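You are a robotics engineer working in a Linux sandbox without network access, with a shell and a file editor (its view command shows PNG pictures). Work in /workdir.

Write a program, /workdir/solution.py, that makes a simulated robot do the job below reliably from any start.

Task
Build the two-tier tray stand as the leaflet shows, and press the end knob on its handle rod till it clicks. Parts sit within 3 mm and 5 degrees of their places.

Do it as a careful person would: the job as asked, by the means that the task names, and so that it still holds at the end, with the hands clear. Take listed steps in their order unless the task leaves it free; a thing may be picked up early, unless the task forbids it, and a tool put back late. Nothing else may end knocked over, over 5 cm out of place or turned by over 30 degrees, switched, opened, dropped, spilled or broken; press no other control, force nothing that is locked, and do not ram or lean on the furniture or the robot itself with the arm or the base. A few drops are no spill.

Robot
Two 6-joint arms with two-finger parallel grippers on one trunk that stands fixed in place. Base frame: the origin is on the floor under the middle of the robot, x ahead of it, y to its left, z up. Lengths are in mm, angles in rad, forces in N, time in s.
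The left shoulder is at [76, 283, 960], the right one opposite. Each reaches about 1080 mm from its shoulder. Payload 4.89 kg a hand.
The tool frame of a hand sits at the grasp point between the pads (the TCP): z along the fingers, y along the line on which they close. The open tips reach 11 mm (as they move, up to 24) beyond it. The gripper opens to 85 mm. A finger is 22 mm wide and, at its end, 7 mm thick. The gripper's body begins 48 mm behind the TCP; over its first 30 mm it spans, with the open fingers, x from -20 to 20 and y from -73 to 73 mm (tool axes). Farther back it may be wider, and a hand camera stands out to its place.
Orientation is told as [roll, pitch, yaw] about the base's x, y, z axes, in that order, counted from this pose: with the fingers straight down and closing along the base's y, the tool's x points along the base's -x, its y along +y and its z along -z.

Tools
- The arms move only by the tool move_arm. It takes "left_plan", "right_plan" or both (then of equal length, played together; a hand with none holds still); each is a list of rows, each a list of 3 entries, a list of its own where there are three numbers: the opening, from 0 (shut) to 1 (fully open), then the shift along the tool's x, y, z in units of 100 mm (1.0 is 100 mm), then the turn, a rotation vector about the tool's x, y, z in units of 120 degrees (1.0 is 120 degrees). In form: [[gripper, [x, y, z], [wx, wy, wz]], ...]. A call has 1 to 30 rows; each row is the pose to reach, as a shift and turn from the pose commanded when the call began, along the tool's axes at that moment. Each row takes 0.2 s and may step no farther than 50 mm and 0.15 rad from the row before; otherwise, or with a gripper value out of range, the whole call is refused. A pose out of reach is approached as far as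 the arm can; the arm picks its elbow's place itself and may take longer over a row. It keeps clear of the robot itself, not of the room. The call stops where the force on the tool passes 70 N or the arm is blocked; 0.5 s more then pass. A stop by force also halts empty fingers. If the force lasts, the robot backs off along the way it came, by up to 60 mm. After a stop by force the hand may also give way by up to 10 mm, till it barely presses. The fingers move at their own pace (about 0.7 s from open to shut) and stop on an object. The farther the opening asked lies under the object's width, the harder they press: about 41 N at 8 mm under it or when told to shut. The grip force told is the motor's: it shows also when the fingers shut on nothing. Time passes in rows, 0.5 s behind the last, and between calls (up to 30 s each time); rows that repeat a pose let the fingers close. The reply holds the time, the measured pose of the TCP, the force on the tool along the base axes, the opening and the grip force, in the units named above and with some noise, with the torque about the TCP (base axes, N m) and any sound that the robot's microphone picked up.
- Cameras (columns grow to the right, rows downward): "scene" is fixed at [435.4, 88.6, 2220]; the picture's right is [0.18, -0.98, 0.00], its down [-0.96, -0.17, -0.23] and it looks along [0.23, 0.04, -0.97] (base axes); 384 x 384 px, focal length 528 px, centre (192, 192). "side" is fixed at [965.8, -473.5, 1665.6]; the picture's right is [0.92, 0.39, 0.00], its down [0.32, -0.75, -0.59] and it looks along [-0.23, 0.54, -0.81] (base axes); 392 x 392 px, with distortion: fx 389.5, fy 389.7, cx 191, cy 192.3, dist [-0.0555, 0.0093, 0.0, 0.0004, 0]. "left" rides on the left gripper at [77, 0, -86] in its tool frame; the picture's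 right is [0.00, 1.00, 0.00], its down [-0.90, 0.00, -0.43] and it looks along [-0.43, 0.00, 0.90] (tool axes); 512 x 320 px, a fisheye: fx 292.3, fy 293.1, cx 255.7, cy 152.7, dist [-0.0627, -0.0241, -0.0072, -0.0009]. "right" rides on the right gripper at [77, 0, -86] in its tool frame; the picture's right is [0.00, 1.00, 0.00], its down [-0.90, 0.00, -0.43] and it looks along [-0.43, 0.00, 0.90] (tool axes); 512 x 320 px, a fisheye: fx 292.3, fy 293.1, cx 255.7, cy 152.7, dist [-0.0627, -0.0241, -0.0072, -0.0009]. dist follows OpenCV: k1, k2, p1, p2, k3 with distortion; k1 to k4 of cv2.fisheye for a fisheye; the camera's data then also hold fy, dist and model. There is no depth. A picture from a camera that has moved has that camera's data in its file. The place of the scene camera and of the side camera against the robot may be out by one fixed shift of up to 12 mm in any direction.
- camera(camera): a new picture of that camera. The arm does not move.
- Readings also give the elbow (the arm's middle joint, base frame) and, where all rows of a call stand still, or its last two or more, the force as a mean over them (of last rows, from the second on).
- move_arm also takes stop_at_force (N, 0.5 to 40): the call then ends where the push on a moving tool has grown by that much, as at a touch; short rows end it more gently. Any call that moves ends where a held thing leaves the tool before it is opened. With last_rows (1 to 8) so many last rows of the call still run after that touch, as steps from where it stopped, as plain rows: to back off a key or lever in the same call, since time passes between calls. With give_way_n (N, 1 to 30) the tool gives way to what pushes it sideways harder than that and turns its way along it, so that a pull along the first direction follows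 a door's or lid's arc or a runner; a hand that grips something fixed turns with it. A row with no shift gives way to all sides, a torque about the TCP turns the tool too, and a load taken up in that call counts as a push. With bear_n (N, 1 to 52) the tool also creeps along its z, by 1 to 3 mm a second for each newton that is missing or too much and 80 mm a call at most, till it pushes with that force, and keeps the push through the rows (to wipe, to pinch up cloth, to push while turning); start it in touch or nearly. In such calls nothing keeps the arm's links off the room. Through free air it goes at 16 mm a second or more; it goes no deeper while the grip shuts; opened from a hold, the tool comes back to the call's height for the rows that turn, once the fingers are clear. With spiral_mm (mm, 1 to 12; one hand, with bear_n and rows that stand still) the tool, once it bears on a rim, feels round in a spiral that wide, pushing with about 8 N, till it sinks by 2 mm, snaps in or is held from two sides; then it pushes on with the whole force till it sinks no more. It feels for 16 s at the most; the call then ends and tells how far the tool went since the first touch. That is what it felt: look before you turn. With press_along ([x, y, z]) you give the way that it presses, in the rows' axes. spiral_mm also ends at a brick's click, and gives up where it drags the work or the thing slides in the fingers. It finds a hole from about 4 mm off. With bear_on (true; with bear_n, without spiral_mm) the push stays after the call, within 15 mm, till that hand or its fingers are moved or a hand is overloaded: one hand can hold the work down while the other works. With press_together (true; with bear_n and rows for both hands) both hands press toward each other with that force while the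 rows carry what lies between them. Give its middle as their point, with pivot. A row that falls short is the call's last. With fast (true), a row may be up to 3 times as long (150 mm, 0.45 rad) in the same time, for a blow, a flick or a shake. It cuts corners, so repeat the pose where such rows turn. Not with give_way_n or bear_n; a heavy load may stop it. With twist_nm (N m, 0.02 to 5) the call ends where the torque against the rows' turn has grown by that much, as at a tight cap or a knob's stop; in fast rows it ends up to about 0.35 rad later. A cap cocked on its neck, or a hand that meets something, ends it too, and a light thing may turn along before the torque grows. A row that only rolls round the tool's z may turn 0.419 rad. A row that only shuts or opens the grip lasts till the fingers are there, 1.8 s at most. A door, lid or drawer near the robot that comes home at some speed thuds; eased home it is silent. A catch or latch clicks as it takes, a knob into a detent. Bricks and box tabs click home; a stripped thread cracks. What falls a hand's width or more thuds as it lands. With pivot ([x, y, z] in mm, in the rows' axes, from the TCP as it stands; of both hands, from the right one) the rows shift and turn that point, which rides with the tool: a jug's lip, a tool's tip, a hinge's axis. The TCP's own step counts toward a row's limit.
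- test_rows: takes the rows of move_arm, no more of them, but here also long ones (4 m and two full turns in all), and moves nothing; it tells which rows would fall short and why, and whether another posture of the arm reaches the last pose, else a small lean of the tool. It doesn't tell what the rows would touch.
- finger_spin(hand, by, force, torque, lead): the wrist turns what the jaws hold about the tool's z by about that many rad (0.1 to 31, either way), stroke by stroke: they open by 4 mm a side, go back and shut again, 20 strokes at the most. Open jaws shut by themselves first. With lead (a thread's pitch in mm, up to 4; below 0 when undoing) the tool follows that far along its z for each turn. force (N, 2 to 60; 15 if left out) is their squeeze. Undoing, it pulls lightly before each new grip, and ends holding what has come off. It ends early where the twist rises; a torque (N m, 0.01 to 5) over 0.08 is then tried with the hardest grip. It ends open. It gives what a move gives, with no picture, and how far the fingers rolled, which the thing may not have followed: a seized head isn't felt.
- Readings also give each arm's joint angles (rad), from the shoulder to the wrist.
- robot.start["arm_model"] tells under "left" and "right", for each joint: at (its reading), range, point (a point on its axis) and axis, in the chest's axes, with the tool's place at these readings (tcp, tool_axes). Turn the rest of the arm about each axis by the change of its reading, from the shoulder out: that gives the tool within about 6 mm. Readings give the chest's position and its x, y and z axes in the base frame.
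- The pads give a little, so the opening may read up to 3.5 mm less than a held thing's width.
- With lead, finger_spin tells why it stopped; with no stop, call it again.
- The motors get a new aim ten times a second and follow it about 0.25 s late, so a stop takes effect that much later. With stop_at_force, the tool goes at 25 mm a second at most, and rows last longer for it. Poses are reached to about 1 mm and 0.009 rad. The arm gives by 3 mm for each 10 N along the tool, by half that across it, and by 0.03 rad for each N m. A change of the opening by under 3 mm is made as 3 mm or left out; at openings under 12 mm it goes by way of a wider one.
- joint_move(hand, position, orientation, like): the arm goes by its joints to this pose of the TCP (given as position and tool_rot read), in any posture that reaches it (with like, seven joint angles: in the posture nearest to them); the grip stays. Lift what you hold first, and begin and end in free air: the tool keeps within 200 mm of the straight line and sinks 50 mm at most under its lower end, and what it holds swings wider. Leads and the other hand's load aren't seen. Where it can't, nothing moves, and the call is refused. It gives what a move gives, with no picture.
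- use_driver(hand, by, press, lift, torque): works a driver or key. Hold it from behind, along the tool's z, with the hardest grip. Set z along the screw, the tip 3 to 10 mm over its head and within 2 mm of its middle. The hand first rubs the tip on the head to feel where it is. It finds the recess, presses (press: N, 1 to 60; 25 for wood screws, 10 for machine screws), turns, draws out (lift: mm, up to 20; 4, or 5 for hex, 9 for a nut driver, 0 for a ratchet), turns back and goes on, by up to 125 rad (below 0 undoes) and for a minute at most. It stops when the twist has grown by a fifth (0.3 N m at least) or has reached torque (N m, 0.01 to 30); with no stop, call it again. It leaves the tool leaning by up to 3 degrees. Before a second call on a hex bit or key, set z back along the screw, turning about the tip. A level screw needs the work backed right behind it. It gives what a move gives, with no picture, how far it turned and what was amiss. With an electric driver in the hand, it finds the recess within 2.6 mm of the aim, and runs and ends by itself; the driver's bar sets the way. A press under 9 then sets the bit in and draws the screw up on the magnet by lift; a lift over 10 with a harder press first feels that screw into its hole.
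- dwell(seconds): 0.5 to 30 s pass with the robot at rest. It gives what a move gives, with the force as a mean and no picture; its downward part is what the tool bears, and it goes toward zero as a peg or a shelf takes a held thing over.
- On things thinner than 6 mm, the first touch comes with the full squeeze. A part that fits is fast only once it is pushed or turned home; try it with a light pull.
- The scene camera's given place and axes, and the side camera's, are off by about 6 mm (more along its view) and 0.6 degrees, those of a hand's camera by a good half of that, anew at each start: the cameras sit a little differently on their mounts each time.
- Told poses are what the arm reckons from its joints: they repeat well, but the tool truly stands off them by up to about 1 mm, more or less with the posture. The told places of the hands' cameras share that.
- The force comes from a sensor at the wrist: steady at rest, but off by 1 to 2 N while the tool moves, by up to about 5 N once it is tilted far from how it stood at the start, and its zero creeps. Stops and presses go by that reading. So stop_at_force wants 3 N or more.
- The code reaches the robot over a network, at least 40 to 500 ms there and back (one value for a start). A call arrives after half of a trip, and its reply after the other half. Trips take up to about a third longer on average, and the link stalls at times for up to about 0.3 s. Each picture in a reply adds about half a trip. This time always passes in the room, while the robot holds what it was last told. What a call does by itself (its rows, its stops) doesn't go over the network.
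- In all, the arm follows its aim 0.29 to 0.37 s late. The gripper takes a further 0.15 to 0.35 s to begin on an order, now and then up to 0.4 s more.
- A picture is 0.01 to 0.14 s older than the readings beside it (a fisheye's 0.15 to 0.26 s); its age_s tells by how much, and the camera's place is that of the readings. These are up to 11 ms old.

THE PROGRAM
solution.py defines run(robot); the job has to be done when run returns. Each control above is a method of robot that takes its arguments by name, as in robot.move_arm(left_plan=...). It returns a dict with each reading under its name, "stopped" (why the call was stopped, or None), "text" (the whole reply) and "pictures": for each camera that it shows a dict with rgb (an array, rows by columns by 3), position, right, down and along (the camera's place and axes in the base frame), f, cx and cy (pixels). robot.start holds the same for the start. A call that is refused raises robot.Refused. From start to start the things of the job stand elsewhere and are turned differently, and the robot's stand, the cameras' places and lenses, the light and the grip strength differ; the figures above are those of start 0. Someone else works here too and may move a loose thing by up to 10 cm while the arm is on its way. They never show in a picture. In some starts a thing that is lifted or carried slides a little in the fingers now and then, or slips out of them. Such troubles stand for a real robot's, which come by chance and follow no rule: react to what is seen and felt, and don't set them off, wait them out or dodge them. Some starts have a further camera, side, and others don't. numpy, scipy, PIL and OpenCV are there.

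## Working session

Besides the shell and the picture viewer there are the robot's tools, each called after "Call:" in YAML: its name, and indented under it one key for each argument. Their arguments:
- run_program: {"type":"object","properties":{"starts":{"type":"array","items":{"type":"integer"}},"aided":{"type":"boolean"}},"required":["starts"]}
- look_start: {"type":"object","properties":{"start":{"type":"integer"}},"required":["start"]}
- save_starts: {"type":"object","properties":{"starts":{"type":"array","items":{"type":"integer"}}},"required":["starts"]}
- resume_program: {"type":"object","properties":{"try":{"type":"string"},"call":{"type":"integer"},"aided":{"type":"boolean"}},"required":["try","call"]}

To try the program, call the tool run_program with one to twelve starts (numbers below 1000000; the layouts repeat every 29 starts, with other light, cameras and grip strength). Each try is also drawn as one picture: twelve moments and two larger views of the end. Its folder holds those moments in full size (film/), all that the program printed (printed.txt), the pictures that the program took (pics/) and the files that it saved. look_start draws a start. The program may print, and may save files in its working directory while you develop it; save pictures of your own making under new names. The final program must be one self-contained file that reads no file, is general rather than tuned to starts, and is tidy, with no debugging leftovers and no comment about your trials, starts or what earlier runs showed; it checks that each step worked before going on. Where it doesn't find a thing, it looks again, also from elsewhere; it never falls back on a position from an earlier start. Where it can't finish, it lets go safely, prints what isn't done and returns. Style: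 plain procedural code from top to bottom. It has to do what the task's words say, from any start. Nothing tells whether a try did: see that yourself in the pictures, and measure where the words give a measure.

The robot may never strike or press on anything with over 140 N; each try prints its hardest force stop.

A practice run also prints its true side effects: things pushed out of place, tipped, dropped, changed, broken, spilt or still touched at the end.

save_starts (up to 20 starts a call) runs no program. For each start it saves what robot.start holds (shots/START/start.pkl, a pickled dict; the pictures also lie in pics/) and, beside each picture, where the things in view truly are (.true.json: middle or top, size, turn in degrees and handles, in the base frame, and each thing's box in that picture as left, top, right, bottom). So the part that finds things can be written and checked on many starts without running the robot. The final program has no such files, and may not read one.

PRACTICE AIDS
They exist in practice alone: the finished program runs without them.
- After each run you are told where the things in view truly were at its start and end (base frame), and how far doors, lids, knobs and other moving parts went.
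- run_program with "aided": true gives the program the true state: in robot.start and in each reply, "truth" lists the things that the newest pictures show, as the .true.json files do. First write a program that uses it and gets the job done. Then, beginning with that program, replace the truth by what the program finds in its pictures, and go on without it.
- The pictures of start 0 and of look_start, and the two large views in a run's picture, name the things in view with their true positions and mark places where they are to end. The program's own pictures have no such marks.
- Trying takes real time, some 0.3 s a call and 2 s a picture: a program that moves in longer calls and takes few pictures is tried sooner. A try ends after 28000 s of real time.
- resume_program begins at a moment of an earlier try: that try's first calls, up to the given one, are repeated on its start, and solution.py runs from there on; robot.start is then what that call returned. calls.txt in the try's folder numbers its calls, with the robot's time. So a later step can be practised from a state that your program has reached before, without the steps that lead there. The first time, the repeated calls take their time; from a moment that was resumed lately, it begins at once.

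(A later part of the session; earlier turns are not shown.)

```bash
cd /workdir && cat src/p3_motion.py src/p5_handling.py
```

```text
# ---------------------------------------------------------------- the robot

SIDE = {"left": 1, "right": -1}
OTHER = {"left": "right", "right": "left"}
DOWN = pose(axes=np.diag([-1.0, 1.0, -1.0]))
STATE = {}


class Trouble(Exception):
    """A step did not go as planned."""


def tool(hand):
    reading = STATE["reading"]
    return pose(reading[hand + "_position"], Rotation.from_euler("xyz", reading[hand + "_tool_rot"]).as_matrix()) @ DOWN


def opening(hand):
    return STATE["reading"][hand + "_opening"]


def force(hand):
    return np.array(STATE["reading"][hand + "_wrist_force"], float)


def tool_pose(place, pointing, closing):
    pointing, closing = unit(pointing), unit(closing)
    return pose(place, np.column_stack([np.cross(closing, pointing), closing, pointing]))


def shoulder(hand):
    return np.array([60.0, 420.0 * SIDE[hand], 960.0])


def arm_posture(hand, T):
    """The joints from elbow to wrist for a tool pose, and whether the arm takes that pose with ease."""
    wrist = at(T, (0, 0, -242))
    out = wrist - shoulder(hand)
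    across = turn(Z * (heading(out) + SIDE[hand] * np.arcsin(134 / max(np.hypot(*out[:2]), 135))))[:3, 1]
    link = unit(np.cross(T[:3, 2], across))
    corner = wrist - 100 * link
    forearm_end = corner + SIDE[hand] * 134 * across
    span = np.linalg.norm(forearm_end - shoulder(hand))
    way = unit(forearm_end - shoulder(hand))
    part = min((span ** 2 + 425 ** 2 - 392 ** 2) / (2 * span), 425)
    elbow = shoulder(hand) + part * way + np.sqrt(425 ** 2 - part ** 2) * np.cross(way, across)
    roll = np.arctan2(link @ T[:3, 1], -link @ T[:3, 0])
    easy = 300 < span < 795 and abs(roll) < 2.85 and abs(T[:3, 2] @ across) < 0.93
    return [elbow, forearm_end, corner, wrist], easy


def gap_to_wall(hand, T):
    joints = np.array(arm_posture(hand, T)[0])
    return STATE["wall"] - max(joints[:, 1].max() + 45, at(T, HAND_CORNERS)[:, 1].max(), at(T @ STATE["camera"][hand])[1] + 35)


def reaches(hand, *poses):
    """Whether the arm takes all these tool poses with ease, clear of the table and the wall."""
    for T in poses:
        joints, easy = arm_posture(hand, T)
        if not easy or min(joint[2] for joint in joints) < STATE["table"] + 95 or gap_to_wall(hand, T) < 15:
            return False
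    return True


def lean_and_twist(hand, T):
    lean = swing(-Z, T[:3, 2])
    ahead = heading(at(T, (0, 0, -242)) - shoulder(hand))
    return np.r_[turn_of(lean), ahead + wrap(turn_of(inverse(lean) @ T @ DOWN)[2] - ahead)]


def path(hand, start, end, pace):
    """Poses on a straight line; the tool turns the way round that the wrist allows."""
    a, b = lean_and_twist(hand, start), lean_and_twist(hand, end)
    angle = np.linalg.norm(b[:3] - a[:3]) + abs(b[3] - a[3])
    count = int(max(1, np.ceil(np.linalg.norm(at(end) - at(start)) / pace), np.ceil(angle / min(0.125, pace / 200))))
    poses = []
    for s in np.arange(1, count + 1) / count:
        angles = a + s * (b - a)
        poses.append(pose(at(start) + s * (at(end) - at(start))) @ turn(angles[:3]) @ turn(Z * angles[3]) @ DOWN)
    return poses


def held_part(hand, spread=2.0, twist=0.03):
    kind, in_hand = STATE["held"][hand]
    return make_part(kind, tool(hand) @ in_hand, spread, twist, at(tool(hand)))


def note_loose(hand):
    """The hand no longer holds its part: the next search for it begins here."""
    part = held_part(hand)
    del STATE["held"][hand]
    STATE["leads"][part["kind"]][:1] = [make_part(part["kind"], part["T"], 3, 0.02)]


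def play(plans, **options):
    """One call of move_arm through lists of poses, by hand. Returns why it stopped, or None."""
    rows = {}
    for hand, poses in plans.items():
        steps = [inverse(STATE["aim"][hand]) @ T for T in poses]
        rows[hand + "_plan"] = [[STATE["grip"][hand] / 85, (at(T) / 100).tolist(), (turn_of(T) / np.radians(120)).tolist()]
                                for T in steps]
    try:
        reading = STATE["reading"] = STATE["robot"].move_arm(**rows, **options)
    except STATE["robot"].Refused as refusal:
        raise Trouble(f"a move was refused: {refusal}")
    for hand in list(STATE["held"]):
        if opening(hand) < 3 or (hand in plans and "left the tool" in (reading["stopped"] or "")):
            note_loose(hand)
            STATE["aim"].update({mover: tool(mover) for mover in plans})
            raise Trouble(f"the part slipped out of the {hand} hand")
    for hand, poses in plans.items():
        miss = inverse(poses[-1]) @ tool(hand)
        astray = np.linalg.norm(at(miss)) > 12 or np.linalg.norm(turn_of(miss)) > 0.06
        STATE["aim"][hand] = tool(hand) if reading["stopped"] or astray else poses[-1]
        if astray and not reading["stopped"]:
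            return "fell short"
    return reading["stopped"]


def try_move(hand, *targets, pace=40.0, rest=0, **options):
    """Move through the targets, pace mm a row. Returns why it stopped, or None."""
    poses = [STATE["aim"][hand]]
    for target in targets:
        poses += path(hand, poses[-1], target, pace)
    poses = poses[1:] + poses[-1:] * rest
    while poses:
        count = 1
        while count < min(30, len(poses)) and np.linalg.norm(turn_of(inverse(STATE["aim"][hand]) @ poses[count])) < 1.7:
            count += 1
        stopped = play({hand: poses[:count]}, **options)
        if stopped:
            return stopped
        poses = poses[count:]
    return None


def move(hand, *targets, **options):
    stopped = try_move(hand, *targets, **options)
    if stopped:
        raise Trouble(f"the {hand} hand stopped on its way: {stopped}")


def set_grip(hand, width):
    STATE["grip"][hand] = width
    play({hand: [STATE["aim"][hand]]})
    play({hand: [STATE["aim"][hand]]})


def settle(hand, target, point):
    """Bring the tool to the target as nearly as the arm's small steps allow, most nearly at the given point."""
    held = at(inverse(target), point)
    move(hand, target, pace=8, rest=1)
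    for _ in range(6):
        twist = turn_of(target @ inverse(tool(hand)))
        twist *= 0.7 * (np.abs(twist) > 0.0056)
        miss = point - at(tool(hand), held)
        miss *= 0.7 * (np.abs(miss) > 0.58)
        if not twist.any() and not miss.any():
            break
        move(hand, moved(STATE["aim"][hand], np.r_[miss, twist], point), rest=1)


def at_height(T, z):
    return shift(z=z - T[2, 3]) @ T


def travel(hand, target, clear, **options):
    """Go to the target with the TCP no lower than clear while it goes across."""
    start = STATE["aim"][hand]
    move(hand, at_height(start, max(clear, start[2, 3])), at_height(target, max(clear, target[2, 3])), target, **options)


def home(hand):
    return shift(580, 440 * SIDE[hand], STATE["table"] + 330) @ DOWN


def parked(hand):
    return np.linalg.norm(at(STATE["aim"][hand]) - at(home(hand))) < 8


def park(hand):
    """Take an empty hand up, then out of the other hand's way."""
    start = STATE["aim"][hand]
    if not parked(hand) and hand not in STATE["held"]:
        back = pose(60 * unit((shoulder(hand) - at(start)) * (1, 1, 0)) * (start[2, 3] > STATE["table"] + 120))
        move(hand, back @ at_height(start, max(start[2, 3], STATE["table"] + 280)), home(hand))


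def look(camera):
    picture = STATE["robot"].camera(camera=camera)["pictures"][camera]
    return view_of(camera, picture)


def view_of(camera, picture):
    hands = [(tool(hand), opening(hand)) for hand in SIDE]
    view = make_view(picture, STATE["mount"].get(camera, np.eye(4)), hands, STATE["tint"].get(camera))
    STATE["tint"][camera] = view["tint"]
    return view


def eye_pose(hand, target, distance, bearing, tilt, roll=0.0):
    """The tool pose whose camera sees the target, above the fingers, along a bearing and a tilt from the vertical."""
    axes = turn(Z * bearing) @ turn(-Y * tilt) @ pose(axes=np.column_stack([Y, X, -Z])) @ turn(-Z * roll)
    return pose(target) @ axes @ shift(z=-distance) @ turn(-X * 0.15) @ inverse(STATE["camera"][hand])


def viewpoint(hand, target, distance, bearing, tilt, roll=0.0):
    """An eye pose that the arm reaches: leaning over further, or further off, where it has to."""
    for more in np.arange(0, 1.01, 0.05):
        T = eye_pose(hand, target, distance * (1 + 0.6 * more), bearing, tilt + more * max(0.0, 1.2 - tilt), roll)
        T = shift(y=1.4 * min(0, gap_to_wall(hand, T) - 25)) @ T
        if reaches(hand, T):
            break
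    return T


def look_from(hand, *targets):
    move(hand, *targets, rest=1)
    return look(hand)


# ---------------------------------------------------------------- grasps

BY_FACES = tool_pose((-8, 0, 120), X - Z, Y)   # the tool in the frame of the upright that it holds by its faces


def make_grasp(cost, T, thickness):
    return dict(cost=cost, T=T, thickness=thickness)


def wall_grasps(tray):
    """From above on the middle of a long wall, the nearer to the robot the better."""
    grasps = []
    for side in (-1, 1):
        for camera in (-1, 1):
            T = tray["T"] @ tool_pose((side * (TRAY_SIDE[tray["kind"]] - TRAY_WALL / 2), 0, TRAY_HEIGHT - 1), -Z, camera * X)
            grasps.append(make_grasp(at(T, (40, 0, 0))[0] / 100, T, TRAY_WALL))
    return grasps


def by_edges(station, camera=-1):
    """The tool across an upright's edges, so far from its lower end, with the camera toward its foot (-1) or its top (1)."""
    thickness = 46 if FOOT < station < SHOULDER else 30
    return make_grasp(0, tool_pose((0, 4.3 - finger_reach(thickness), station), Y, camera * X), thickness)


def edge_grasps(upright, stations, cameras):
    face_up = upright["T"] @ turn(Z * np.pi * (upright["T"][2, 1] > 0))
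    grasps = [by_edges(station, camera) for station in stations for camera in cameras]
    return [make_grasp(0.2 * i, face_up @ grasp["T"], grasp["thickness"]) for i, grasp in enumerate(grasps)]


def face_grasps(upright):
    return [make_grasp(0, upright["T"] @ turn(Z * angle) @ BY_FACES, 10) for angle in (0, np.pi)]


def spun(T, tool_in_part, pointing):
    """The pose T turned about its own z so that the tool that holds it points most nearly a given way."""
    local = at(inverse(pose(axes=T[:3, :3])), pointing)
    return T @ turn(Z * (heading(local) - heading(tool_in_part[:3, 2])))


def rod_grasps(rod, station, thickness):
    """Across the rod, from above or leaning to a side, with the finger tips clear of the table."""
    grasps = []
    for lean in (0.0, -0.25, 0.25, -0.5, 0.5):
        above_table = at(rod["T"], station * Z)[2] - STATE["table"] - 1.5
        for camera in (1, -1):
            T = tool_pose((min(8.7, above_table - 21 * abs(lean)) - finger_reach(thickness), 0, station), X, -camera * Y)
            grasps.append(make_grasp(abs(lean) + (camera < 0), spun(rod["T"], T, -Z) @ turn(Z * lean) @ T, thickness))
    return grasps


def knob_grasps(knob):
    """Across the knob, so that its bore stays free."""
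    grasps = []
    for slant in (0.68, 0.5, 0.9, 1.2, np.pi / 2):
        pointing = np.array([np.sin(slant), 0, -np.cos(slant)])
        tip = np.array([10 * np.sin(slant), 0, 3 + 11 * np.sin(slant)])
        T = tool_pose(tip - finger_reach(26) * pointing, pointing, -Y)
        for angle in np.arange(24) * np.pi / 12:
            grasp = spun(knob["T"], T, -Z) @ turn(Z * angle) @ T
            awkward = 0.2 * abs(wrap(heading(grasp[:3, 0]) - np.pi / 2)) + 3 * max(0, -grasp[0, 2])
            grasps.append(make_grasp(2 * abs(slant - 0.68) + awkward, grasp, 26))
    return grasps


def any_grasps(part):
    """Grasps that serve to lay the part down elsewhere."""
    if part["kind"] == "upright":
        return edge_grasps(part, (105, 80, 140, 50, 170, 205, 15), (-1, 1)) + face_grasps(part)
    if part["kind"] == "rod":
        return rod_grasps(part, SHAFT + 14.5, 26) + rod_grasps(part, 200, 11.7) + rod_grasps(part, 120, 11.7)
    if part["kind"] == "knob":
        return knob_grasps(part) + knob_grasps(dict(part, T=part["T"] @ RESTING["knob"][2]))
    return wall_grasps(part)


def raised(T, height):
    """The tool pose drawn back upward in the plane of its pads."""
    return pose(height * unit(Z - T[2, 1] * T[:3, 1])) @ T


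def best_grasp(part, wanted, room):
    """Out of the grasps wanted[hand](part), the best that its arm reaches and that keeps clear of things, or None."""
    best, least = None, 50.0
    on_table = body(part["kind"], part["T"])[:, 2].min() < STATE["table"] + 3
    for grasp in sorted((dict(grasp, hand=hand) for hand in wanted for grasp in wanted[hand](part)), key=lambda g: g["cost"]):
        hand, T, cost, width = grasp["hand"], grasp["T"], grasp["cost"], grasp["thickness"] + 16
        lowest = at(T, box_points(hand_boxes(grasp["thickness"])))[:, 2].min()
        if cost < least and T[2, 2] < -0.55 and lowest > STATE["table"] - 1 and reaches(hand, T, raised(T, 100)):
            points = at(T, box_points(hand_boxes(width), 8))
            gap = min(gap_to_stand(hand, raised(T, height), width) for height in (5, 50, 100, 170))
            cost += max(0, 30 - gap) / 10 + 100 * (gap < 3)
            cost += on_table * max(0, 13 - room_at(room, points[points[:, 2] < STATE["table"] + 40])) / 4
            cost += 100 * any(np.abs(T - S).max() < 4 and np.abs(T - S)[:3, :3].max() < 0.3 for S in STATE["blocked"])
            if cost < least:
                best, least = grasp, cost
    note("  grasp", least, best and [best["hand"], at(best["T"]), best["T"][:3, 2], best["T"][:3, 0]])  # DBG
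    return best


def grip(lead, grasp):
    """Go to a lying part, keep it in sight on the way, and close the fingers on it. Returns whether they hold it."""
    hand, thickness, on_part = grasp["hand"], grasp["thickness"], inverse(lead["T"]) @ grasp["T"]
    park(OTHER[hand])
    STATE["grip"][hand] = 70
    travel(hand, raised(grasp["T"], 110), STATE["table"] + (300 if len(STATE["built"]) > 1 else 150), rest=1)
    views = [look(hand)]
    part = look_again(lead, views)
    if part:
        STATE["grip"][hand] = thickness + 16
        views.append(look_from(hand, raised(part["T"] @ on_part, 45)))
        part = look_again(part, views[1:]) and look_again(part, views)
    if not part:
        note("MOVED?")  # DBG
        lead["score"] = 0
        move(hand, raised(grasp["T"], 110))
        return False
    T = part["T"] @ on_part
    move(hand, raised(T, 30), pace=15)
    if not try_move(hand, T, pace=5, stop_at_force=8) or np.linalg.norm(at(tool(hand)) - at(T)) < 3:
        set_grip(hand, 0)
        note("gripped", part["kind"], opening(hand), force(hand), at(inverse(T) @ tool(hand)))  # DBG
        if thickness - 4.5 < opening(hand) < thickness + 2:
            STATE["held"][hand] = (part["kind"], inverse(tool(hand)) @ part["T"])
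            return True
        set_grip(hand, thickness + 16)
    note("BLOCKED", at(tool(hand)) - at(T))  # DBG
    STATE["blocked"].append(T)
    move(hand, raised(T, 110), pace=15)
    return False


def fetch(kind, wanted):
    """Close a hand on a loose part by one of the grasps wanted; where none will do, first lay the part down better."""
    for _ in range(6):
        part = locate(kind)
        room = room_map(part)
        grasp = best_grasp(part, wanted, room)
        STATE["makeshift"] = grasp is None
        if STATE["makeshift"]:
            survey()
            room = room_map(part)
            grasp = best_grasp(part, dict.fromkeys(SIDE, any_grasps), room)
        if grasp is None:
            break
        if grip(part, grasp):
            if not STATE["makeshift"]:
                return grasp["hand"]
            lift(grasp["hand"], 50)
            put_down(grasp["hand"], room, wanted)
    raise Trouble(f"the hands cannot get at the {kind}")


# ---------------------------------------------------------------- holding, carrying and putting down

def note_hold(hand, part):
    note("  in hand", hand, part["kind"], "change", at(inverse(tool(hand)) @ part["T"] @ inverse(STATE["held"][hand][1])),  # DBG
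         turn_of(inverse(tool(hand)) @ part["T"] @ inverse(STATE["held"][hand][1])), part["score"], part["seen"])  # DBG
    STATE["held"][hand] = (part["kind"], inverse(tool(hand)) @ part["T"])


def check_hold(hand, views):
    """See in pictures how the part lies in the fingers; it may have slid and turned between the pads."""
    for spread, twist, ease in ((1.0, 0.01, 0.1 * bool(MODELS[STATE["held"][hand][0]]["barrels"])), (5.0, 0.1, 0.05)):
        part = held_part(hand, spread, twist)
        fit([part], views, screens=built_parts())
        if convincing(part, ease):
            return note_hold(hand, part)
    note("  hold unclear", part["score"], part["seen"])  # DBG
    kind, in_hand = STATE["held"][hand]
    slides = RANDOM.normal(size=(60000, 6)) * (1, 0, 1, 0, 0.012, 0) * RANDOM.uniform(5, 70, (60000, 1))
    for part in best_fits(kind, tool(hand) @ scattered(in_hand, np.zeros(3), slides), views, built_parts()):
        if gap_to([part], at(tool(hand), [(0, 0, 5), (0, 0, 15)])) < 12:
            return note_hold(hand, part)
    raise Trouble(f"the {kind} is not in the {hand} hand as it should be")


def for_part(hand, T):
    """The tool pose that puts the held part at T."""
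    return T @ inverse(STATE["held"][hand][1])


def push(hand, way, distance, pace, limit):
    """Move straight on until the force grows by the limit. Returns how far the tool went."""
    start = at(tool(hand))
    stopped = try_move(hand, pose(distance * way) @ STATE["aim"][hand], pace=pace, stop_at_force=limit)
    note("  push", hand, distance, "went", at(tool(hand)) - start, force(hand), stopped)  # DBG
    return (at(tool(hand)) - start) @ way


def withdraw(hand):
    """Draw the held part out of the stand the way that it goes in."""
    part = held_part(hand)
    way = part["T"][:3, 2]
    distance = next((d for d in range(0, 340, 10) if gap_to(built_parts(), body(part["kind"], pose(d * way) @ part["T"])) > 14), 0)
    if distance:
        push(hand, way, distance, 4, 15)


def lift(hand, height):
    """Take up the part that has been gripped, and see how it lies in the fingers."""
    if on_its_way_in(held_part(hand)):
        withdraw(hand)
    else:
        move(hand, shift(z=height) @ STATE["aim"][hand], pace=15, rest=1)
    check_hold(hand, [look(hand)])


def room_to_carry(hand, T):
    """How far the hand at T and its load stay from the stand and from what lies on the table."""
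    kind, in_hand = STATE["held"][hand]
    load = body(kind, T @ in_hand)
    lowest = min(load[:, 2].min(), at(T, box_points(hand_boxes(opening(hand))))[:, 2].min())
    return min(gap_to(built_parts(), load), gap_to_stand(hand, T, opening(hand)), lowest - STATE["table"] - 30)


def carry(hand, target):
    """Take the held part to a pose by the lowest way that is clear: straight across, or round the stand's front."""
    start, end = STATE["aim"][hand], for_part(hand, target)
    round_the_front = [shift(x=min(0, STATE["stand"][0, 3] - 170 - T[0, 3])) @ T for T in (start, end)]
    for z in start[2, 3] + np.arange(0, 330, 25):
        for via in ([], round_the_front):
            way = [at_height(T, z) for T in (start, *via, end)]
            poses = [S for a, b in zip(way, way[1:]) for S in path(hand, a, b, 30)]
            if all(reaches(hand, S) and room_to_carry(hand, S) > min(15, room_to_carry(hand, end) - 1) for S in poses):
                if all(room_to_carry(hand, S) > 8 for S in path(hand, way[-1], end, 30)[:-1] if S[2, 3] > z):
                    note("  carry at", z, len(via))  # DBG
                    return move(hand, *way, end, pace=30, rest=1)
    raise Trouble(f"there is no clear way for the {hand} hand")


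def let_go(hand, width, back):
    if hand in STATE["held"]:
        note_loose(hand)
    set_grip(hand, width)
    clear = STATE["aim"][hand] @ shift(z=-back)
    if try_move(hand, clear, pace=15):
        move(hand, clear, pace=15)


def put_down(hand, room, wanted=None):
    """Lay the held part on a free place of the table; with wanted, so that one of those grasps gets it again."""
    part, in_part = held_part(hand), inverse(STATE["held"][hand][1])
    kind, fingers, sites = part["kind"], box_points(hand_boxes(opening(hand) + 16)[3:], 10), []
    for lying in (spun(shift(z=STATE["table"]) @ T, in_part, -Z) for T in RESTING[kind][:2]):
        lying = pose(-at(lying, MODELS[kind]["middle"]) * (1, 1, 0)) @ lying
        points = np.vstack([body(kind, lying), at(lying @ in_part, fingers)])
        if (lying @ in_part)[2, 2] < -0.45 and points[:, 2].min() > STATE["table"] - 7:
            low = points[points[:, 2] < STATE["table"] + 40]
            for spin in (turn(Z * angle) for angle in np.arange(12) * np.pi / 6):
                for place in GRID[::8, ::8].reshape(-1, 2):
                    near = not wanted or min(np.linalg.norm(place - shoulder(other)[:2]) for other in wanted) < 880
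                    gap = near * room_at(room, place[None]) and room_at(room, at(spin, low)[:, :2] + place)
                    if gap > 8:
                        T = shift(*place) @ spin @ lying
                        cost = np.linalg.norm(place - middle(part)[:2]) / 100 + max(0, 40 - gap) / 8
                        sites.append((cost + np.linalg.norm(turn_of(T @ inverse(part["T"]))) / 2, T))
    for _, T in sorted(sites, key=lambda site: site[0]):
        if reaches(hand, T @ in_part, shift(z=100) @ T @ in_part) and room_to_carry(hand, shift(z=60) @ T @ in_part) > 16:
            if gap_to(built_parts(), body(kind, T)) > 10 and (not wanted or best_grasp(make_part(kind, T, 1, 1), wanted, room)):
                break
    else:
        raise Trouble(f"there is no free place for the {kind}")
    note("put down", kind, at(T, MODELS[kind]["middle"]), T[:3, 2])  # DBG
    carry(hand, shift(z=60) @ T)
    check_hold(hand, [look(hand)])
    move(hand, for_part(hand, shift(z=25) @ T), pace=15)
    push(hand, -Z, 26, 2, 4)
    let_go(hand, min(85, opening(hand) + 16), 60)
    park(hand)


def measure_held(hand, spots):
    views = watch(OTHER[hand], spots) + [look(hand)]
    try:
        part = measure(views, held_part(hand, 1.5, 0.02))
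    except Trouble:
        check_hold(hand, views)
        part = measure(views, held_part(hand, 1.5, 0.02))
    note_hold(hand, part)


def line_up(hand, spots, goal):
    """Bring the part in the hand to goal(), judged by pictures of it and the stand together."""
    for _ in range(4):
        measure_held(hand, spots)
        now, target = held_part(hand)["T"], goal()
        note("  line up", at(target) - at(now), turn_of(target @ inverse(now)))  # DBG
        if np.linalg.norm(at(target) - at(now)) > 25:
            raise Trouble("the part is far off its way")
        settle(hand, for_part(hand, target), at(target))
        note("  settled", at(target) - at(held_part(hand)["T"]), turn_of(target @ inverse(held_part(hand)["T"])))  # DBG
        if np.linalg.norm(at(target) - at(now)) < 3 and np.linalg.norm(turn_of(target @ inverse(now))) < 0.03:
            return
    raise Trouble("the part does not line up")
```

```bash
cd /workdir && cat src/p6_steps.py src/p7_run.py
```

```text
# ---------------------------------------------------------------- step 1: the wide tray

ROD_TOOL = unit((0.56, 0, -0.83))              # the way the left tool points while it pushes the rod


def meeting_place(slot, right_tool):
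    """The pose nearest over a slot at which both hands reach an upright that leans to the left, or None."""
    for short in range(0, 160, 10):
        T = shift(-0.35 * short, -0.94 * short, FOOT + 50) @ slot @ turn(-X * 0.65)
        if reaches("right", shift(8, 8) @ T @ right_tool) and reaches("left", shift(8, -8) @ T @ BY_FACES):
            return T
    return None


def workable(stand):
    """Whether the arms reach all that they have to at a stand that lies so."""
    narrow_in_hand = tool_pose((-TRAY_SIDE["narrow"] + 15, 0, TOP + 70), -Z, X)
    rod_in_hand = tool_pose((0, SLOT + ROD + 31, HOLE), ROD_TOOL, np.cross(ROD_TOOL, Y))
    slots = [stand @ SEATS[side + " upright"] for side in SIDE]
    return (reaches("left", stand @ narrow_in_hand, stand @ rod_in_hand, *(T @ BY_FACES for T in slots))
            and all(meeting_place(T, by_edges(70)["T"]) is not None for T in slots))


def choose_site(tray, room, outline):
    """A free place where the tray lies square to the robot and both hands can work, or None if it lies well."""
    def cost(T):
        gap = room_at(room, at(T, outline))
        return (((T[0, 3] - 840) / 50) ** 2 + ((T[1, 3] - 100) / 70) ** 2 + (heading(T[:3, 0]) / 0.1) ** 2
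                + (max(0, 30 - gap) / 12) ** 2 + 100 * max(0, 7 - gap))

    sites = [shift(x, y, tray[2, 3]) @ turn(Z * yaw) for x in range(780, 960, 10) for y in range(-30, 260, 10)
             for yaw in (-0.3, -0.2, -0.1, 0.0, 0.1, 0.2, 0.3)]
    site = next(filter(workable, sorted(sites, key=cost)), tray)
    note("site", at(site), heading(site[:3, 0]), cost(site), "now", cost(tray), workable(tray))  # DBG
    return None if workable(tray) and cost(tray) < cost(site) + 1.5 else site


def set_wide_tray(name):
    stage("bearings")  # DBG
    if STATE["stand"] is None:
        get_bearings()
    stage("wide")  # DBG
    tray = locate("wide")
    room = room_map(tray)
    outline = box_points([((-85, -125, 0), (85, 125, 0)), ((-25, -143, 0), (25, 143, 0))], 10)
    site = choose_site(level(tray["T"]), room, outline)

    def ends_at(part, T):
        return site @ inverse(level(part["T"])) @ T

    def grasps(hand):
        return lambda part: [dict(grasp, cost=grasp["cost"] + (hand == "right")) for grasp in wall_grasps(part)
                             if reaches(hand, ends_at(part, grasp["T"]))]

    if site is not None:
        hand = fetch("wide", {hand: grasps(hand) for hand in SIDE})
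        start, end = STATE["aim"][hand], ends_at(held_part(hand), tool(hand))
        end = at_height(tool_pose(at(end), -Z, end[:3, 1] * (1, 1, 0)), start[2, 3])
        gap = min(room_at(room, at(T @ STATE["held"][hand][1], outline)) for T in path(hand, start, end, 10))
        up = shift(z=3 if gap > 6 else 52)
        note("carry wide", gap)  # DBG
        move(hand, up @ start, up @ end, shift(z=3) @ end, pace=15)
        push(hand, -Z, 4, 1.5, 6)
        tray = make_part("wide", held_part(hand)["T"], (3, 3, 1), (0.004, 0.004, 0.02))
        let_go(hand, 25, 110)
        tray = look_again(tray, [look_from(hand, viewpoint(hand, middle(tray), 300, 0.0, 0.4))])
        if not tray or np.linalg.norm(at(tray["T"]) - at(site)) > 10:
            raise Trouble("the wide tray is not where it was put")
    STATE["stand"] = level(tray["T"])
    STATE["built"][name] = SEATS[name]


# ---------------------------------------------------------------- step 2: the uprights

def pick_upright():
    """The right hand takes an upright by its edges; one that it cannot get at, the left takes as it lies."""
    def left_grasps(part):
        return face_grasps(part) + [dict(grasp, cost=4) for grasp in edge_grasps(part, (190,), (1,))]

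    hand = fetch("upright", {"right": lambda part: edge_grasps(part, (70, 50), (-1,)), "left": left_grasps})
    in_hand = STATE["held"][hand][1]
    STATE["held"][hand] = ("upright", in_hand @ turn(Z * np.pi * (in_hand[2, 0] + in_hand[2, 1] < 0)))
    lift(hand, 60)


def hand_over(giver, meeting, grasp):
    """The giver brings the upright to the meeting pose, where the other hand takes it by the grasp."""
    taker = OTHER[giver]
    if meeting is None:
        raise Trouble("the hands cannot meet")
    park(taker)
    carry(giver, meeting)
    check_hold(giver, [look(giver)])
    move(giver, for_part(giver, meeting), pace=20)
    STATE["grip"][taker] = grasp["thickness"] + 26
    ready = held_part(giver)["T"] @ grasp["T"] @ shift(z=-55)
    before = ready @ shift(z=-90)
    check_hold(giver, [look_from(taker, at_height(before, max(before[2, 3], STATE["table"] + 300)), before, ready), look(giver)])
    upright = held_part(giver)["T"]
    if np.linalg.norm(at(upright @ grasp["T"], -55 * Z) - at(ready)) > 15:
        raise Trouble("the upright has shifted in the fingers")
    move(taker, upright @ grasp["T"] @ shift(z=-45), upright @ grasp["T"], pace=12)
    set_grip(taker, 0)
    note("handover", opening(taker), force("left"), force("right"))  # DBG
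    if not grasp["thickness"] - 4.5 < opening(taker) < grasp["thickness"] + 2:
        raise Trouble(f"the {taker} hand did not get the upright")
    STATE["held"][taker] = ("upright", inverse(tool(taker)) @ upright)
    let_go(giver, opening(giver) + 20, 60)
    move(giver, shift(-40, 80 * SIDE[giver], 100) @ STATE["aim"][giver])


def set_upright(name):
    stage("fetch " + name)  # DBG
    if not STATE["held"]:
        pick_upright()
    if "left" in STATE["held"] and opening("left") > 20:
        hand_over("left", shift(730, -110, STATE["table"] + 110) @ turn(-X * np.pi / 2), by_edges(50))
    if "right" in STATE["held"]:
        hand_over("right", meeting_place(seat(name), inverse(STATE["held"]["right"][1])), make_grasp(0, BY_FACES, 10))
    stage("insert " + name)  # DBG
    over = shift(z=FOOT + 9)
    carry("left", shift(z=35) @ over @ seat(name))
    check_hold("left", [look("left")])
    move("left", for_part("left", shift(z=35) @ over @ seat(name)), for_part("left", shift(z=6) @ over @ seat(name)), pace=15, rest=1)
    spots = [(at(SEATS[name], 56 * Z), 260, 1.3, 1.0)]
    for _ in range(5):
        line_up("left", spots, lambda: over @ seat(name))
        depth = push("left", -Z, 17, 1.5, 5) - 9
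        if depth > 5:
            depth += push("left", -Z, FOOT + 1.5 - depth, 2.5, 10)
        if depth > FOOT - 1.5:
            break
        move("left", shift(z=max(depth, 0) + 9) @ STATE["aim"]["left"], pace=5)
    else:
        raise Trouble("the upright does not go into its slot")
    let_go("left", 40, 70)
    check_seat(name, watch("right", spots) + [look("left")])


# ---------------------------------------------------------------- step 3: the narrow tray

def tongues():
    """A frame midway between the uprights' upper ends."""
    left, right = (at(placed(side + " upright"), TOP * Z) for side in SIDE)
    along = unit((left - right) * (1, 1, 0))
    return pose((left + right) / 2, np.column_stack([np.cross(along, Z), along, Z]))


def pick_narrow_tray():
    def held_wall_nearer(part, T):
        return part["T"] @ turn(Z * np.pi * (at(inverse(part["T"]) @ T)[0] > 0))

    def grasps(part):
        over = shift(z=30) @ tongues()
        return [g for g in wall_grasps(part) if reaches("left", over @ inverse(held_wall_nearer(part, g["T"])) @ g["T"])]

    fetch("narrow", {"left": grasps})
    STATE["held"]["left"] = ("narrow", inverse(tool("left")) @ held_wall_nearer(held_part("left"), tool("left")))
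    lift("left", 55)


def set_narrow_tray(name):
    stage("fetch narrow")  # DBG
    if not STATE["held"]:
        pick_narrow_tray()
    carry("left", shift(z=30) @ tongues())
    stage("insert narrow")  # DBG
    check_hold("left", [look("left")])
    move("left", for_part("left", shift(z=14) @ tongues()), pace=10)
    spots = [((0, -100, 215), 250, 1.0, 1.35), ((0, 70, 205), 310, 0.35, 1.5)]
    travel_down = TOP - SHOULDER
    for _ in range(5):
        line_up("left", spots, lambda: shift(z=8) @ tongues())
        depth = push("left", -Z, 16, 1.2, 4) - 8
        if depth > 5:
            depth += push("left", -Z, travel_down + 1.5 - depth, 4, 8)
        if depth > travel_down - 2:
            break
        move("left", shift(z=max(depth, 0) + 8) @ STATE["aim"]["left"], pace=5)
    else:
        raise Trouble("the narrow tray does not go over the uprights")
    let_go("left", 32, 130)
    check_seat(name, watch("right", [((0, 0, 130), 330, 0.5, 1.15)]) + [look("left")])


# ---------------------------------------------------------------- step 4: the rod

def hole(side):
    return at(placed(side + " upright"), HOLE * Z)


def rod_line():
    """A frame on the line through both holes: its origin on the left upright's outer face, z to the left."""
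    along = unit(hole("left") - hole("right"))
    return pose(hole("left") + 5 * along) @ swing(Z, along)


def head_grasps(rod):
    """Grasps across the rod's head with which the left hand can push it home."""
    def serves(T):
        return reaches("left", *(spun(rod_line() @ shift(z=z), T, ROD_TOOL) @ T for z in (0, -SHAFT)))

    return [grasp for grasp in rod_grasps(rod, SHAFT + 14.5, 26) if serves(inverse(rod["T"]) @ grasp["T"])]


def rod_goal(beyond):
    """The held rod on the line through the holes, its tip so far beyond the left upright's outer face."""
    return spun(rod_line() @ shift(z=-beyond), inverse(STATE["held"]["left"][1]), ROD_TOOL)


def rod_depth():
    """How far the held rod's tip is beyond the left upright's outer face."""
    return -at(inverse(rod_line()) @ held_part("left")["T"])[2]


def hole_spots(side):
    return [((0, SLOT * SIDE[side] + 25, 206), 230, 0.2 * SIDE[side], tilt) for tilt in (1.3, 0.55)]


def thread(side):
    """Bring the rod's tip through the hole of the upright on this side."""
    face = 0.0 if side == "left" else 2 * SLOT
    for _ in range(4):
        line_up("left", hole_spots(side), lambda: rod_goal(face - 7))
        way = -rod_line()[:3, 2]
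        went = push("left", way, 21, 2, 4)
        measure_held("left", hole_spots(side))
        note("threaded", side, rod_depth() - face, at(inverse(placed(side + " upright")) @ held_part("left")["T"]))  # DBG
        if rod_depth() - face > 7.5:
            return
        move("left", pose(-went * way) @ STATE["aim"]["left"], pace=4)
    raise Trouble(f"the rod does not go into the {side} upright's hole")


def set_rod(name):
    stage("fetch rod")  # DBG
    if not STATE["held"]:
        fetch("rod", {"left": head_grasps})
        lift("left", 65)
    carry("left", rod_goal(-25))
    check_hold("left", [look("left")])
    move("left", for_part("left", rod_goal(-22)), pace=15, rest=1)
    stage("insert rod")  # DBG
    thread("left")
    watch("right", hole_spots("right")[:1])
    push("left", -held_part("left")["T"][:3, 2], 2 * SLOT - 10 - rod_depth(), 5, 6)
    stage("second hole")  # DBG
    thread("right")
    push("left", -rod_line()[:3, 2], SHAFT - rod_depth(), 1.5, 5)
    let_go("left", 44, 70)
    check_seat(name, watch("right", [((0, -SLOT + 30, 190), 240, 0.3, 1.0)]) + [look("left")])


# ---------------------------------------------------------------- step 5: the knob

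KNOB_TOOL = unit((0.35, 0, -0.94))             # the side from which the right tool holds the knob


def rod_tip():
    """A frame at the rod's tip, z pointing on to the right."""
    return placed("rod") @ turn(X * np.pi)


def knob_goal(gap):
    return spun(rod_tip() @ shift(z=gap), inverse(STATE["held"]["right"][1]), KNOB_TOOL)


def back_rod():
    """Put the left hand's shut fingers behind the rod's head."""
    fingers = tool_pose((-11, 0, ROD + 11), X, -Y)
    T = spun(placed("rod"), fingers, ROD_TOOL) @ fingers
    STATE["grip"]["left"] = 0
    move("left", T @ shift(45, 0, -110), T @ shift(x=35))
    move("left", T, pace=6, rest=1)


def press_knob():
    """Slip the knob over the rod's tip and press the hands together. Returns whether it went home."""
    way = -rod_tip()[:3, 2]
    unloaded = force("right")
    push("right", way, at(inverse(rod_tip()) @ held_part("right")["T"])[2] + 8, 3, 8)
    move("right", STATE["aim"]["right"], rest=2)
    note("knob on", force("right") - unloaded, at(inverse(rod_tip()) @ held_part("right")["T"]))  # DBG
    if at(inverse(rod_tip()) @ held_part("right")["T"])[2] > -5:
        return False
    start = dict(STATE["aim"])
    for step in range(1, 16):
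        play({"right": [pose((2 + 1.2 * step) * way) @ start["right"]] * 3, "left": [pose(-1.2 * step * way) @ start["left"]] * 3})
        note("press", step, at(inverse(rod_tip()) @ held_part("right")["T"]), force("right") - unloaded, force("left"), at(tool("left")))  # DBG
        home = any(sound in STATE["reading"]["text"] for sound in ("snap", "click")) or (unloaded - force("right")) @ way > 25
        if home:
            break
    eased = pose((at(tool("right")) - at(start["right"])) @ way * way) @ start["right"]
    play({"right": [eased] * 3, "left": [start["left"]] * 3})
    note("unloaded", force("right") - unloaded, force("left"), at(inverse(rod_tip()) @ held_part("right")["T"]))  # DBG
    return home


def set_knob(name):
    stage("fetch knob")  # DBG
    if not STATE["held"]:
        fetch("knob", {"right": knob_grasps})
        if tool("right")[1, 3] < STATE["stand"][1, 3] - 30:
            back_rod()
        lift("right", 48)
    carry("right", knob_goal(36))
    if parked("left"):
        back_rod()
    stage("press knob")  # DBG
    move("right", for_part("right", knob_goal(20)), pace=10, rest=1)
    line_up("right", [], lambda: knob_goal(20))
    home = press_knob()
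    note("clicked", home)  # DBG
    move("left", STATE["aim"]["left"] @ shift(x=20), STATE["aim"]["left"] @ shift(20, 0, -70), pace=15)
    if not home:
        raise Trouble("the knob did not click")
    let_go("right", 44, 60)
    check_seat(name, watch("right", [((0, -SLOT - 10, 190), 230, 0.4, 1.1)]))


# ---------------------------------------------------------------- after a trouble

def clear_hands():
    """Bring the empty hands away from the work; a part that is still held is drawn out of the stand."""
    if len(STATE["held"]) > 1:
        note_loose("right")
    for hand in SIDE:
        if hand in STATE["held"] and STATE["held"][hand][0] == "wide":
            push(hand, -Z, held_part(hand)["T"][2, 3] - STATE["table"] + 1, 3, 6)
            note_loose(hand)
        if hand not in STATE["held"] and not parked(hand):
            let_go(hand, min(85, opening(hand) + 18), 50)
            park(hand)
    for hand in STATE["held"]:
        if on_its_way_in(held_part(hand)):
            withdraw(hand)


def review_stand(name):
    """See whether the stand has moved, and whether the part that was lost has dropped into its seat."""
    views = look_closely(at(STATE["stand"], (0, 0, 150)))
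    park(onlooker(at(STATE["stand"])))
    for hand in STATE["held"]:
        check_hold(hand, [look(hand)] + views)
    try:
        measure(views)
    except Trouble:
        poses = strewn("stand", STATE["stand"], at(STATE["stand"]), 300000)
        found = best_fits("stand", poses[poses[:, 0, 0] > 0], views, [])
        if not found:
            raise Trouble("the stand is not to be seen")
        STATE["stand"] = at_height(level(found[0]["T"]), STATE["table"])
        measure(views)
    if not STATE["held"] and name != "knob":
        with contextlib.suppress(Trouble):
            check_seat(name, views)


def recover(name, failures):
    """Clear the hands and take stock. A part that has given trouble twice is laid down and picked up anew."""
    clear_hands()
    if STATE["built"]:
        review_stand(name)
    unworkable = list(STATE["built"]) == ["wide"] and not workable(STATE["stand"])
    for hand in list(STATE["held"]):
        if failures % 2 == 0 or unworkable or STATE["makeshift"]:
            survey()
            put_down(hand, room_map(held_part(hand)))
    if unworkable:
        STATE["leads"]["wide"] = [make_part("wide", STATE["stand"], 3, 0.02)]
        STATE["built"] = {}


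def give_up():
    """Let go of whatever is held, on a free place if there is one, else where it first finds a rest."""
    with contextlib.suppress(*TROUBLES):
        clear_hands()
        for hand in list(STATE["held"]):
            survey()
            put_down(hand, room_map(held_part(hand)))
    for hand in list(STATE["held"]):
        with contextlib.suppress(*TROUBLES):
            push(hand, -Z, tool(hand)[2, 3] - STATE["table"], 5, 4)
            let_go(hand, min(85, opening(hand) + 18), 60)


# ---------------------------------------------------------------- the job

STEPS = {"wide": set_wide_tray, "left upright": set_upright, "right upright": set_upright,
         "narrow": set_narrow_tray, "rod": set_rod, "knob": set_knob}
TROUBLES = (Trouble, ValueError)


def wake(robot):
    STATE.update(robot=robot, reading=robot.start, table=740.0, tint={}, grip={hand: 85.0 for hand in SIDE},
                 mount={hand: np.eye(4) for hand in SIDE}, stand=None, built={}, held={}, blocked=[])
    views = {hand: view_of(hand, robot.start["pictures"][hand]) for hand in SIDE}
    STATE["aim"] = {hand: tool(hand) for hand in SIDE}
    STATE["camera"] = {hand: inverse(tool(hand)) @ views[hand]["T"] for hand in SIDE}
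    STATE["wall"] = find_wall([views["left"]])
    note("wall", STATE["wall"])  # DBG


def not_done():
    return [name for name in STEPS if name not in STATE["built"]]


def run(robot):
    wake(robot)
    failures, shaken = dict.fromkeys(STEPS, 0), False
    while not_done() and max(failures.values()) < 6:
        name = not_done()[0]
        try:
            if shaken:
                recover(name, failures[name])
            else:
                STEPS[name](name)
            shaken = False
        except TROUBLES as trouble:
            note("TROUBLE", name, trouble, "" if isinstance(trouble, Trouble) else traceback.format_exc())  # DBG
            stage("trouble %s %d" % (name, failures[name]))  # DBG
            print(f"{name}: {trouble}")
            failures[name] += 1
            shaken = True
    if not_done():
        give_up()
        print("Not done:", ", ".join(not_done()))
    for hand in SIDE:
        with contextlib.suppress(*TROUBLES):
            park(hand)
    stage("end")  # DBG
```

```bash
cd /workdir && cat src/dev.py build.py t_off.py ed.py
```

```text
# ================================================================ development only
import pickle, os, copy, traceback, time
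np.set_printoptions(suppress=True, precision=3, linewidth=200)
LOG = open("log.txt", "w")
REC = dict(views=[], fits=[], kept={}, stages={})
CALLS = [0]
def _fmt(a):
    if isinstance(a, (float, np.floating)): return "%.2f" % a
    if isinstance(a, np.ndarray): return str(a.round(4 if np.abs(a).max() < 0.1 else 2).tolist())
    if isinstance(a, (list, tuple)): return "(" + " ".join(map(_fmt, a)) + ")"
    if isinstance(a, dict): return " ".join("%s:%s" % (k, _fmt(v)) for k, v in a.items())
    return str(a)
def note(*a):
    print("%d/f%d" % (CALLS[0], len(REC["fits"]) - 1), *map(_fmt, a), file=LOG, flush=True)
def keep(name, v): REC["kept"][name] = v
def stage(name):
    note("=== stage", name, "t", STATE["reading"].get("time_s"))
    cp = {k: copy.deepcopy(v) for k, v in STATE.items() if k not in ("robot", "reading", "views", "close_views")}
    for k in ("views", "close_views"):
        cp[k] = [dict(REC["views"][v["id"]], T=v["T"]) for v in STATE.get(k, [])]
    REC["stages"].setdefault(name, (CALLS[0], cp))
RESUME = None
_wake = wake
def wake(robot):
    if RESUME is None: return _wake(robot)
    import base64, zlib
    CALLS[0], cp = pickle.loads(zlib.decompress(base64.b64decode(RESUME)))
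    STATE.update(cp, robot=robot, reading=robot.start)
    for k in ("views", "close_views"):
        STATE[k] = []
        for r in cp[k]:
            v = make_view(r["picture"], np.eye(4), r["hands"], r["tint"]); v["T"] = r["T"]; v["id"] = len(REC["views"])
            REC["views"].append(r); STATE[k].append(v)
    if "left_position" not in robot.start: STATE["reading"] = robot.dwell(seconds=0.5)
class _Link:
    def __init__(s, r): s.r = r; s.start = r.start; s.Refused = r.Refused
    def __getattr__(s, n):
        def f(*a, **k):
            CALLS[0] += 1
            out = getattr(s.r, n)(*a, **k)
            extra = [l for l in out.get("text", "").split("\n") if l and not l.startswith(("time_s", "left_", "right_", "chest", "left joints", "right joints", "taken"))]
            if out.get("stopped") or extra: note("  !", n, out.get("stopped"), extra)
            return out
        return f
_view_of, _fit, _run = view_of, fit, run
def view_of(camera, picture):
    v = _view_of(camera, picture); v["id"] = len(REC["views"])
    REC["views"].append(dict(picture=picture, hands=v["hands"], tint=v["tint"], camera=camera, call=CALLS[0], T=v["T"]))
    return v
def fit(parts, views, **o):
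    before = copy.deepcopy(parts)
    out = _fit(parts, views, **o)
    REC["fits"].append(dict(before=before, after=copy.deepcopy(parts), views=[(v["id"], v["T"]) for v in views], options=copy.deepcopy(o), built=list(STATE["built"])))
    return out
def run(robot):
    t0 = time.time()
    try: _run(_Link(robot))
    except Exception:
        note(traceback.format_exc()); print(traceback.format_exc()[-300:])
    finally:
        note("done", STATE["reading"].get("time_s"), "real", time.time() - t0, "cpu", time.process_time())
        pickle.dump(REC, open("rec.pkl", "wb"))
DROPS = ""
_play, _HOLD = play, {}
def play(plans, **o):
    if DROPS and not _HOLD:
        r = STATE["robot"].start
        rng = np.random.default_rng(int(abs(r["left_position"][1] * 10 + r["right_position"][0] * 1000)) + len(DROPS))
        for item in DROPS.split(","):
            kind, hand, chance, low, high = item.split(":")
            _HOLD[kind, hand] = rng.uniform(float(low), float(high)) if rng.random() < float(chance) else 1e9
        note("DROP PLAN", _HOLD)
    for hand, (kind, _) in list(STATE["held"].items()):
        if (kind, hand) in _HOLD and list(plans) == [hand] and len(STATE["held"]) == 1:
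            _HOLD[kind, hand] -= len(plans[hand])
            if _HOLD[kind, hand] < 0:
                k = max(1, len(plans[hand]) + int(_HOLD[kind, hand])); _HOLD[kind, hand] = 1e9
                _play({hand: plans[hand][:k]}, **o)
                note("TEST DROP", kind, hand, middle(held_part(hand)), held_part(hand)["T"][:3, 2])
                row = lambda w: {hand + "_plan": [[min(1, w / 85), [0, 0, 0], [0, 0, 0]]]}
                STATE["robot"].move_arm(**row(opening(hand) + 14)); STATE["robot"].move_arm(**row(0))
                _play({hand: [STATE["aim"][hand]]})
                return _play({hand: plans[hand][k - 1:]}, **o)
    return _play(plans, **o)
_look = look
def look(camera):
    out = STATE["robot"].camera(camera=camera); v = view_of(camera, out["pictures"][camera])
    REC["views"][-1]["truth"] = out.get("truth")
    return v
import sys, pickle, glob, base64, zlib
s=''.join(open(f'/workdir/src/{n}.py').read() for n in ('p1_base','p2_vision','p3_motion','p4_world','p5_handling','p6_steps','p7_run'))
if 'final' in sys.argv: s=''.join(l for l in s.splitlines(True) if not l.rstrip().endswith('# DBG'))
else: s+=open('/workdir/src/dev.py').read()
if 'resume' in sys.argv:
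    d=glob.glob(f'/workdir/runs/{sys.argv[2]}*')[0]
    cp=pickle.load(open(d+'/rec.pkl','rb'))['stages'][sys.argv[3]]
    s=s.replace('RESUME = None','RESUME = %r'%base64.b64encode(zlib.compress(pickle.dumps(cp))).decode())
    print(d,'call',cp[0])
if 'drop' in sys.argv: s=s.replace('DROPS = ""','DROPS = %r'%sys.argv[sys.argv.index('drop')+1])
compile(s,'solution.py','exec')
open('/workdir/solution.py','w').write(s)
exec(open('dbg.py').read())
for n in ('p3_motion','p4_world','p5_handling','p6_steps','p7_run'): exec(open(f'src/{n}.py').read())
def note(*a): pass
def stage(*a): pass
def keep(*a): pass
class _R: pass
def boot(s):
    r=_R(); r.start=pickle.load(open(f'shots/{s}/start.pkl','rb')); wake(r); return r
def restore(run,name,s=0):
    R=loadrec(run); boot(s); cp=R['stages'][name][1]
    STATE.update({k:v for k,v in cp.items() if k not in('views','close_views')})
    for k in ('views','close_views'):
        STATE[k]=[]
        for r in cp[k]:
            v=make_view(r['picture'],np.eye(4),r['hands'],r['tint']); v['T']=r['T']; STATE[k].append(v)
    return R
def frames(run,idx,cols=2,k=1.5):
    fs=sorted(glob.glob(f'runs/{run}*/film/*'))
    cv2.imwrite('v/a.png',stack([cv2.resize(cv2.imread(fs[i]),None,fx=k,fy=k) for i in idx],cols))
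def sub(path, old, new, count=1):
    path='/workdir/src/'+path+'.py'; s=open(path).read(); assert s.count(old)>=1, (path, old); open(path,'w').write(s.replace(old,new,count))
```

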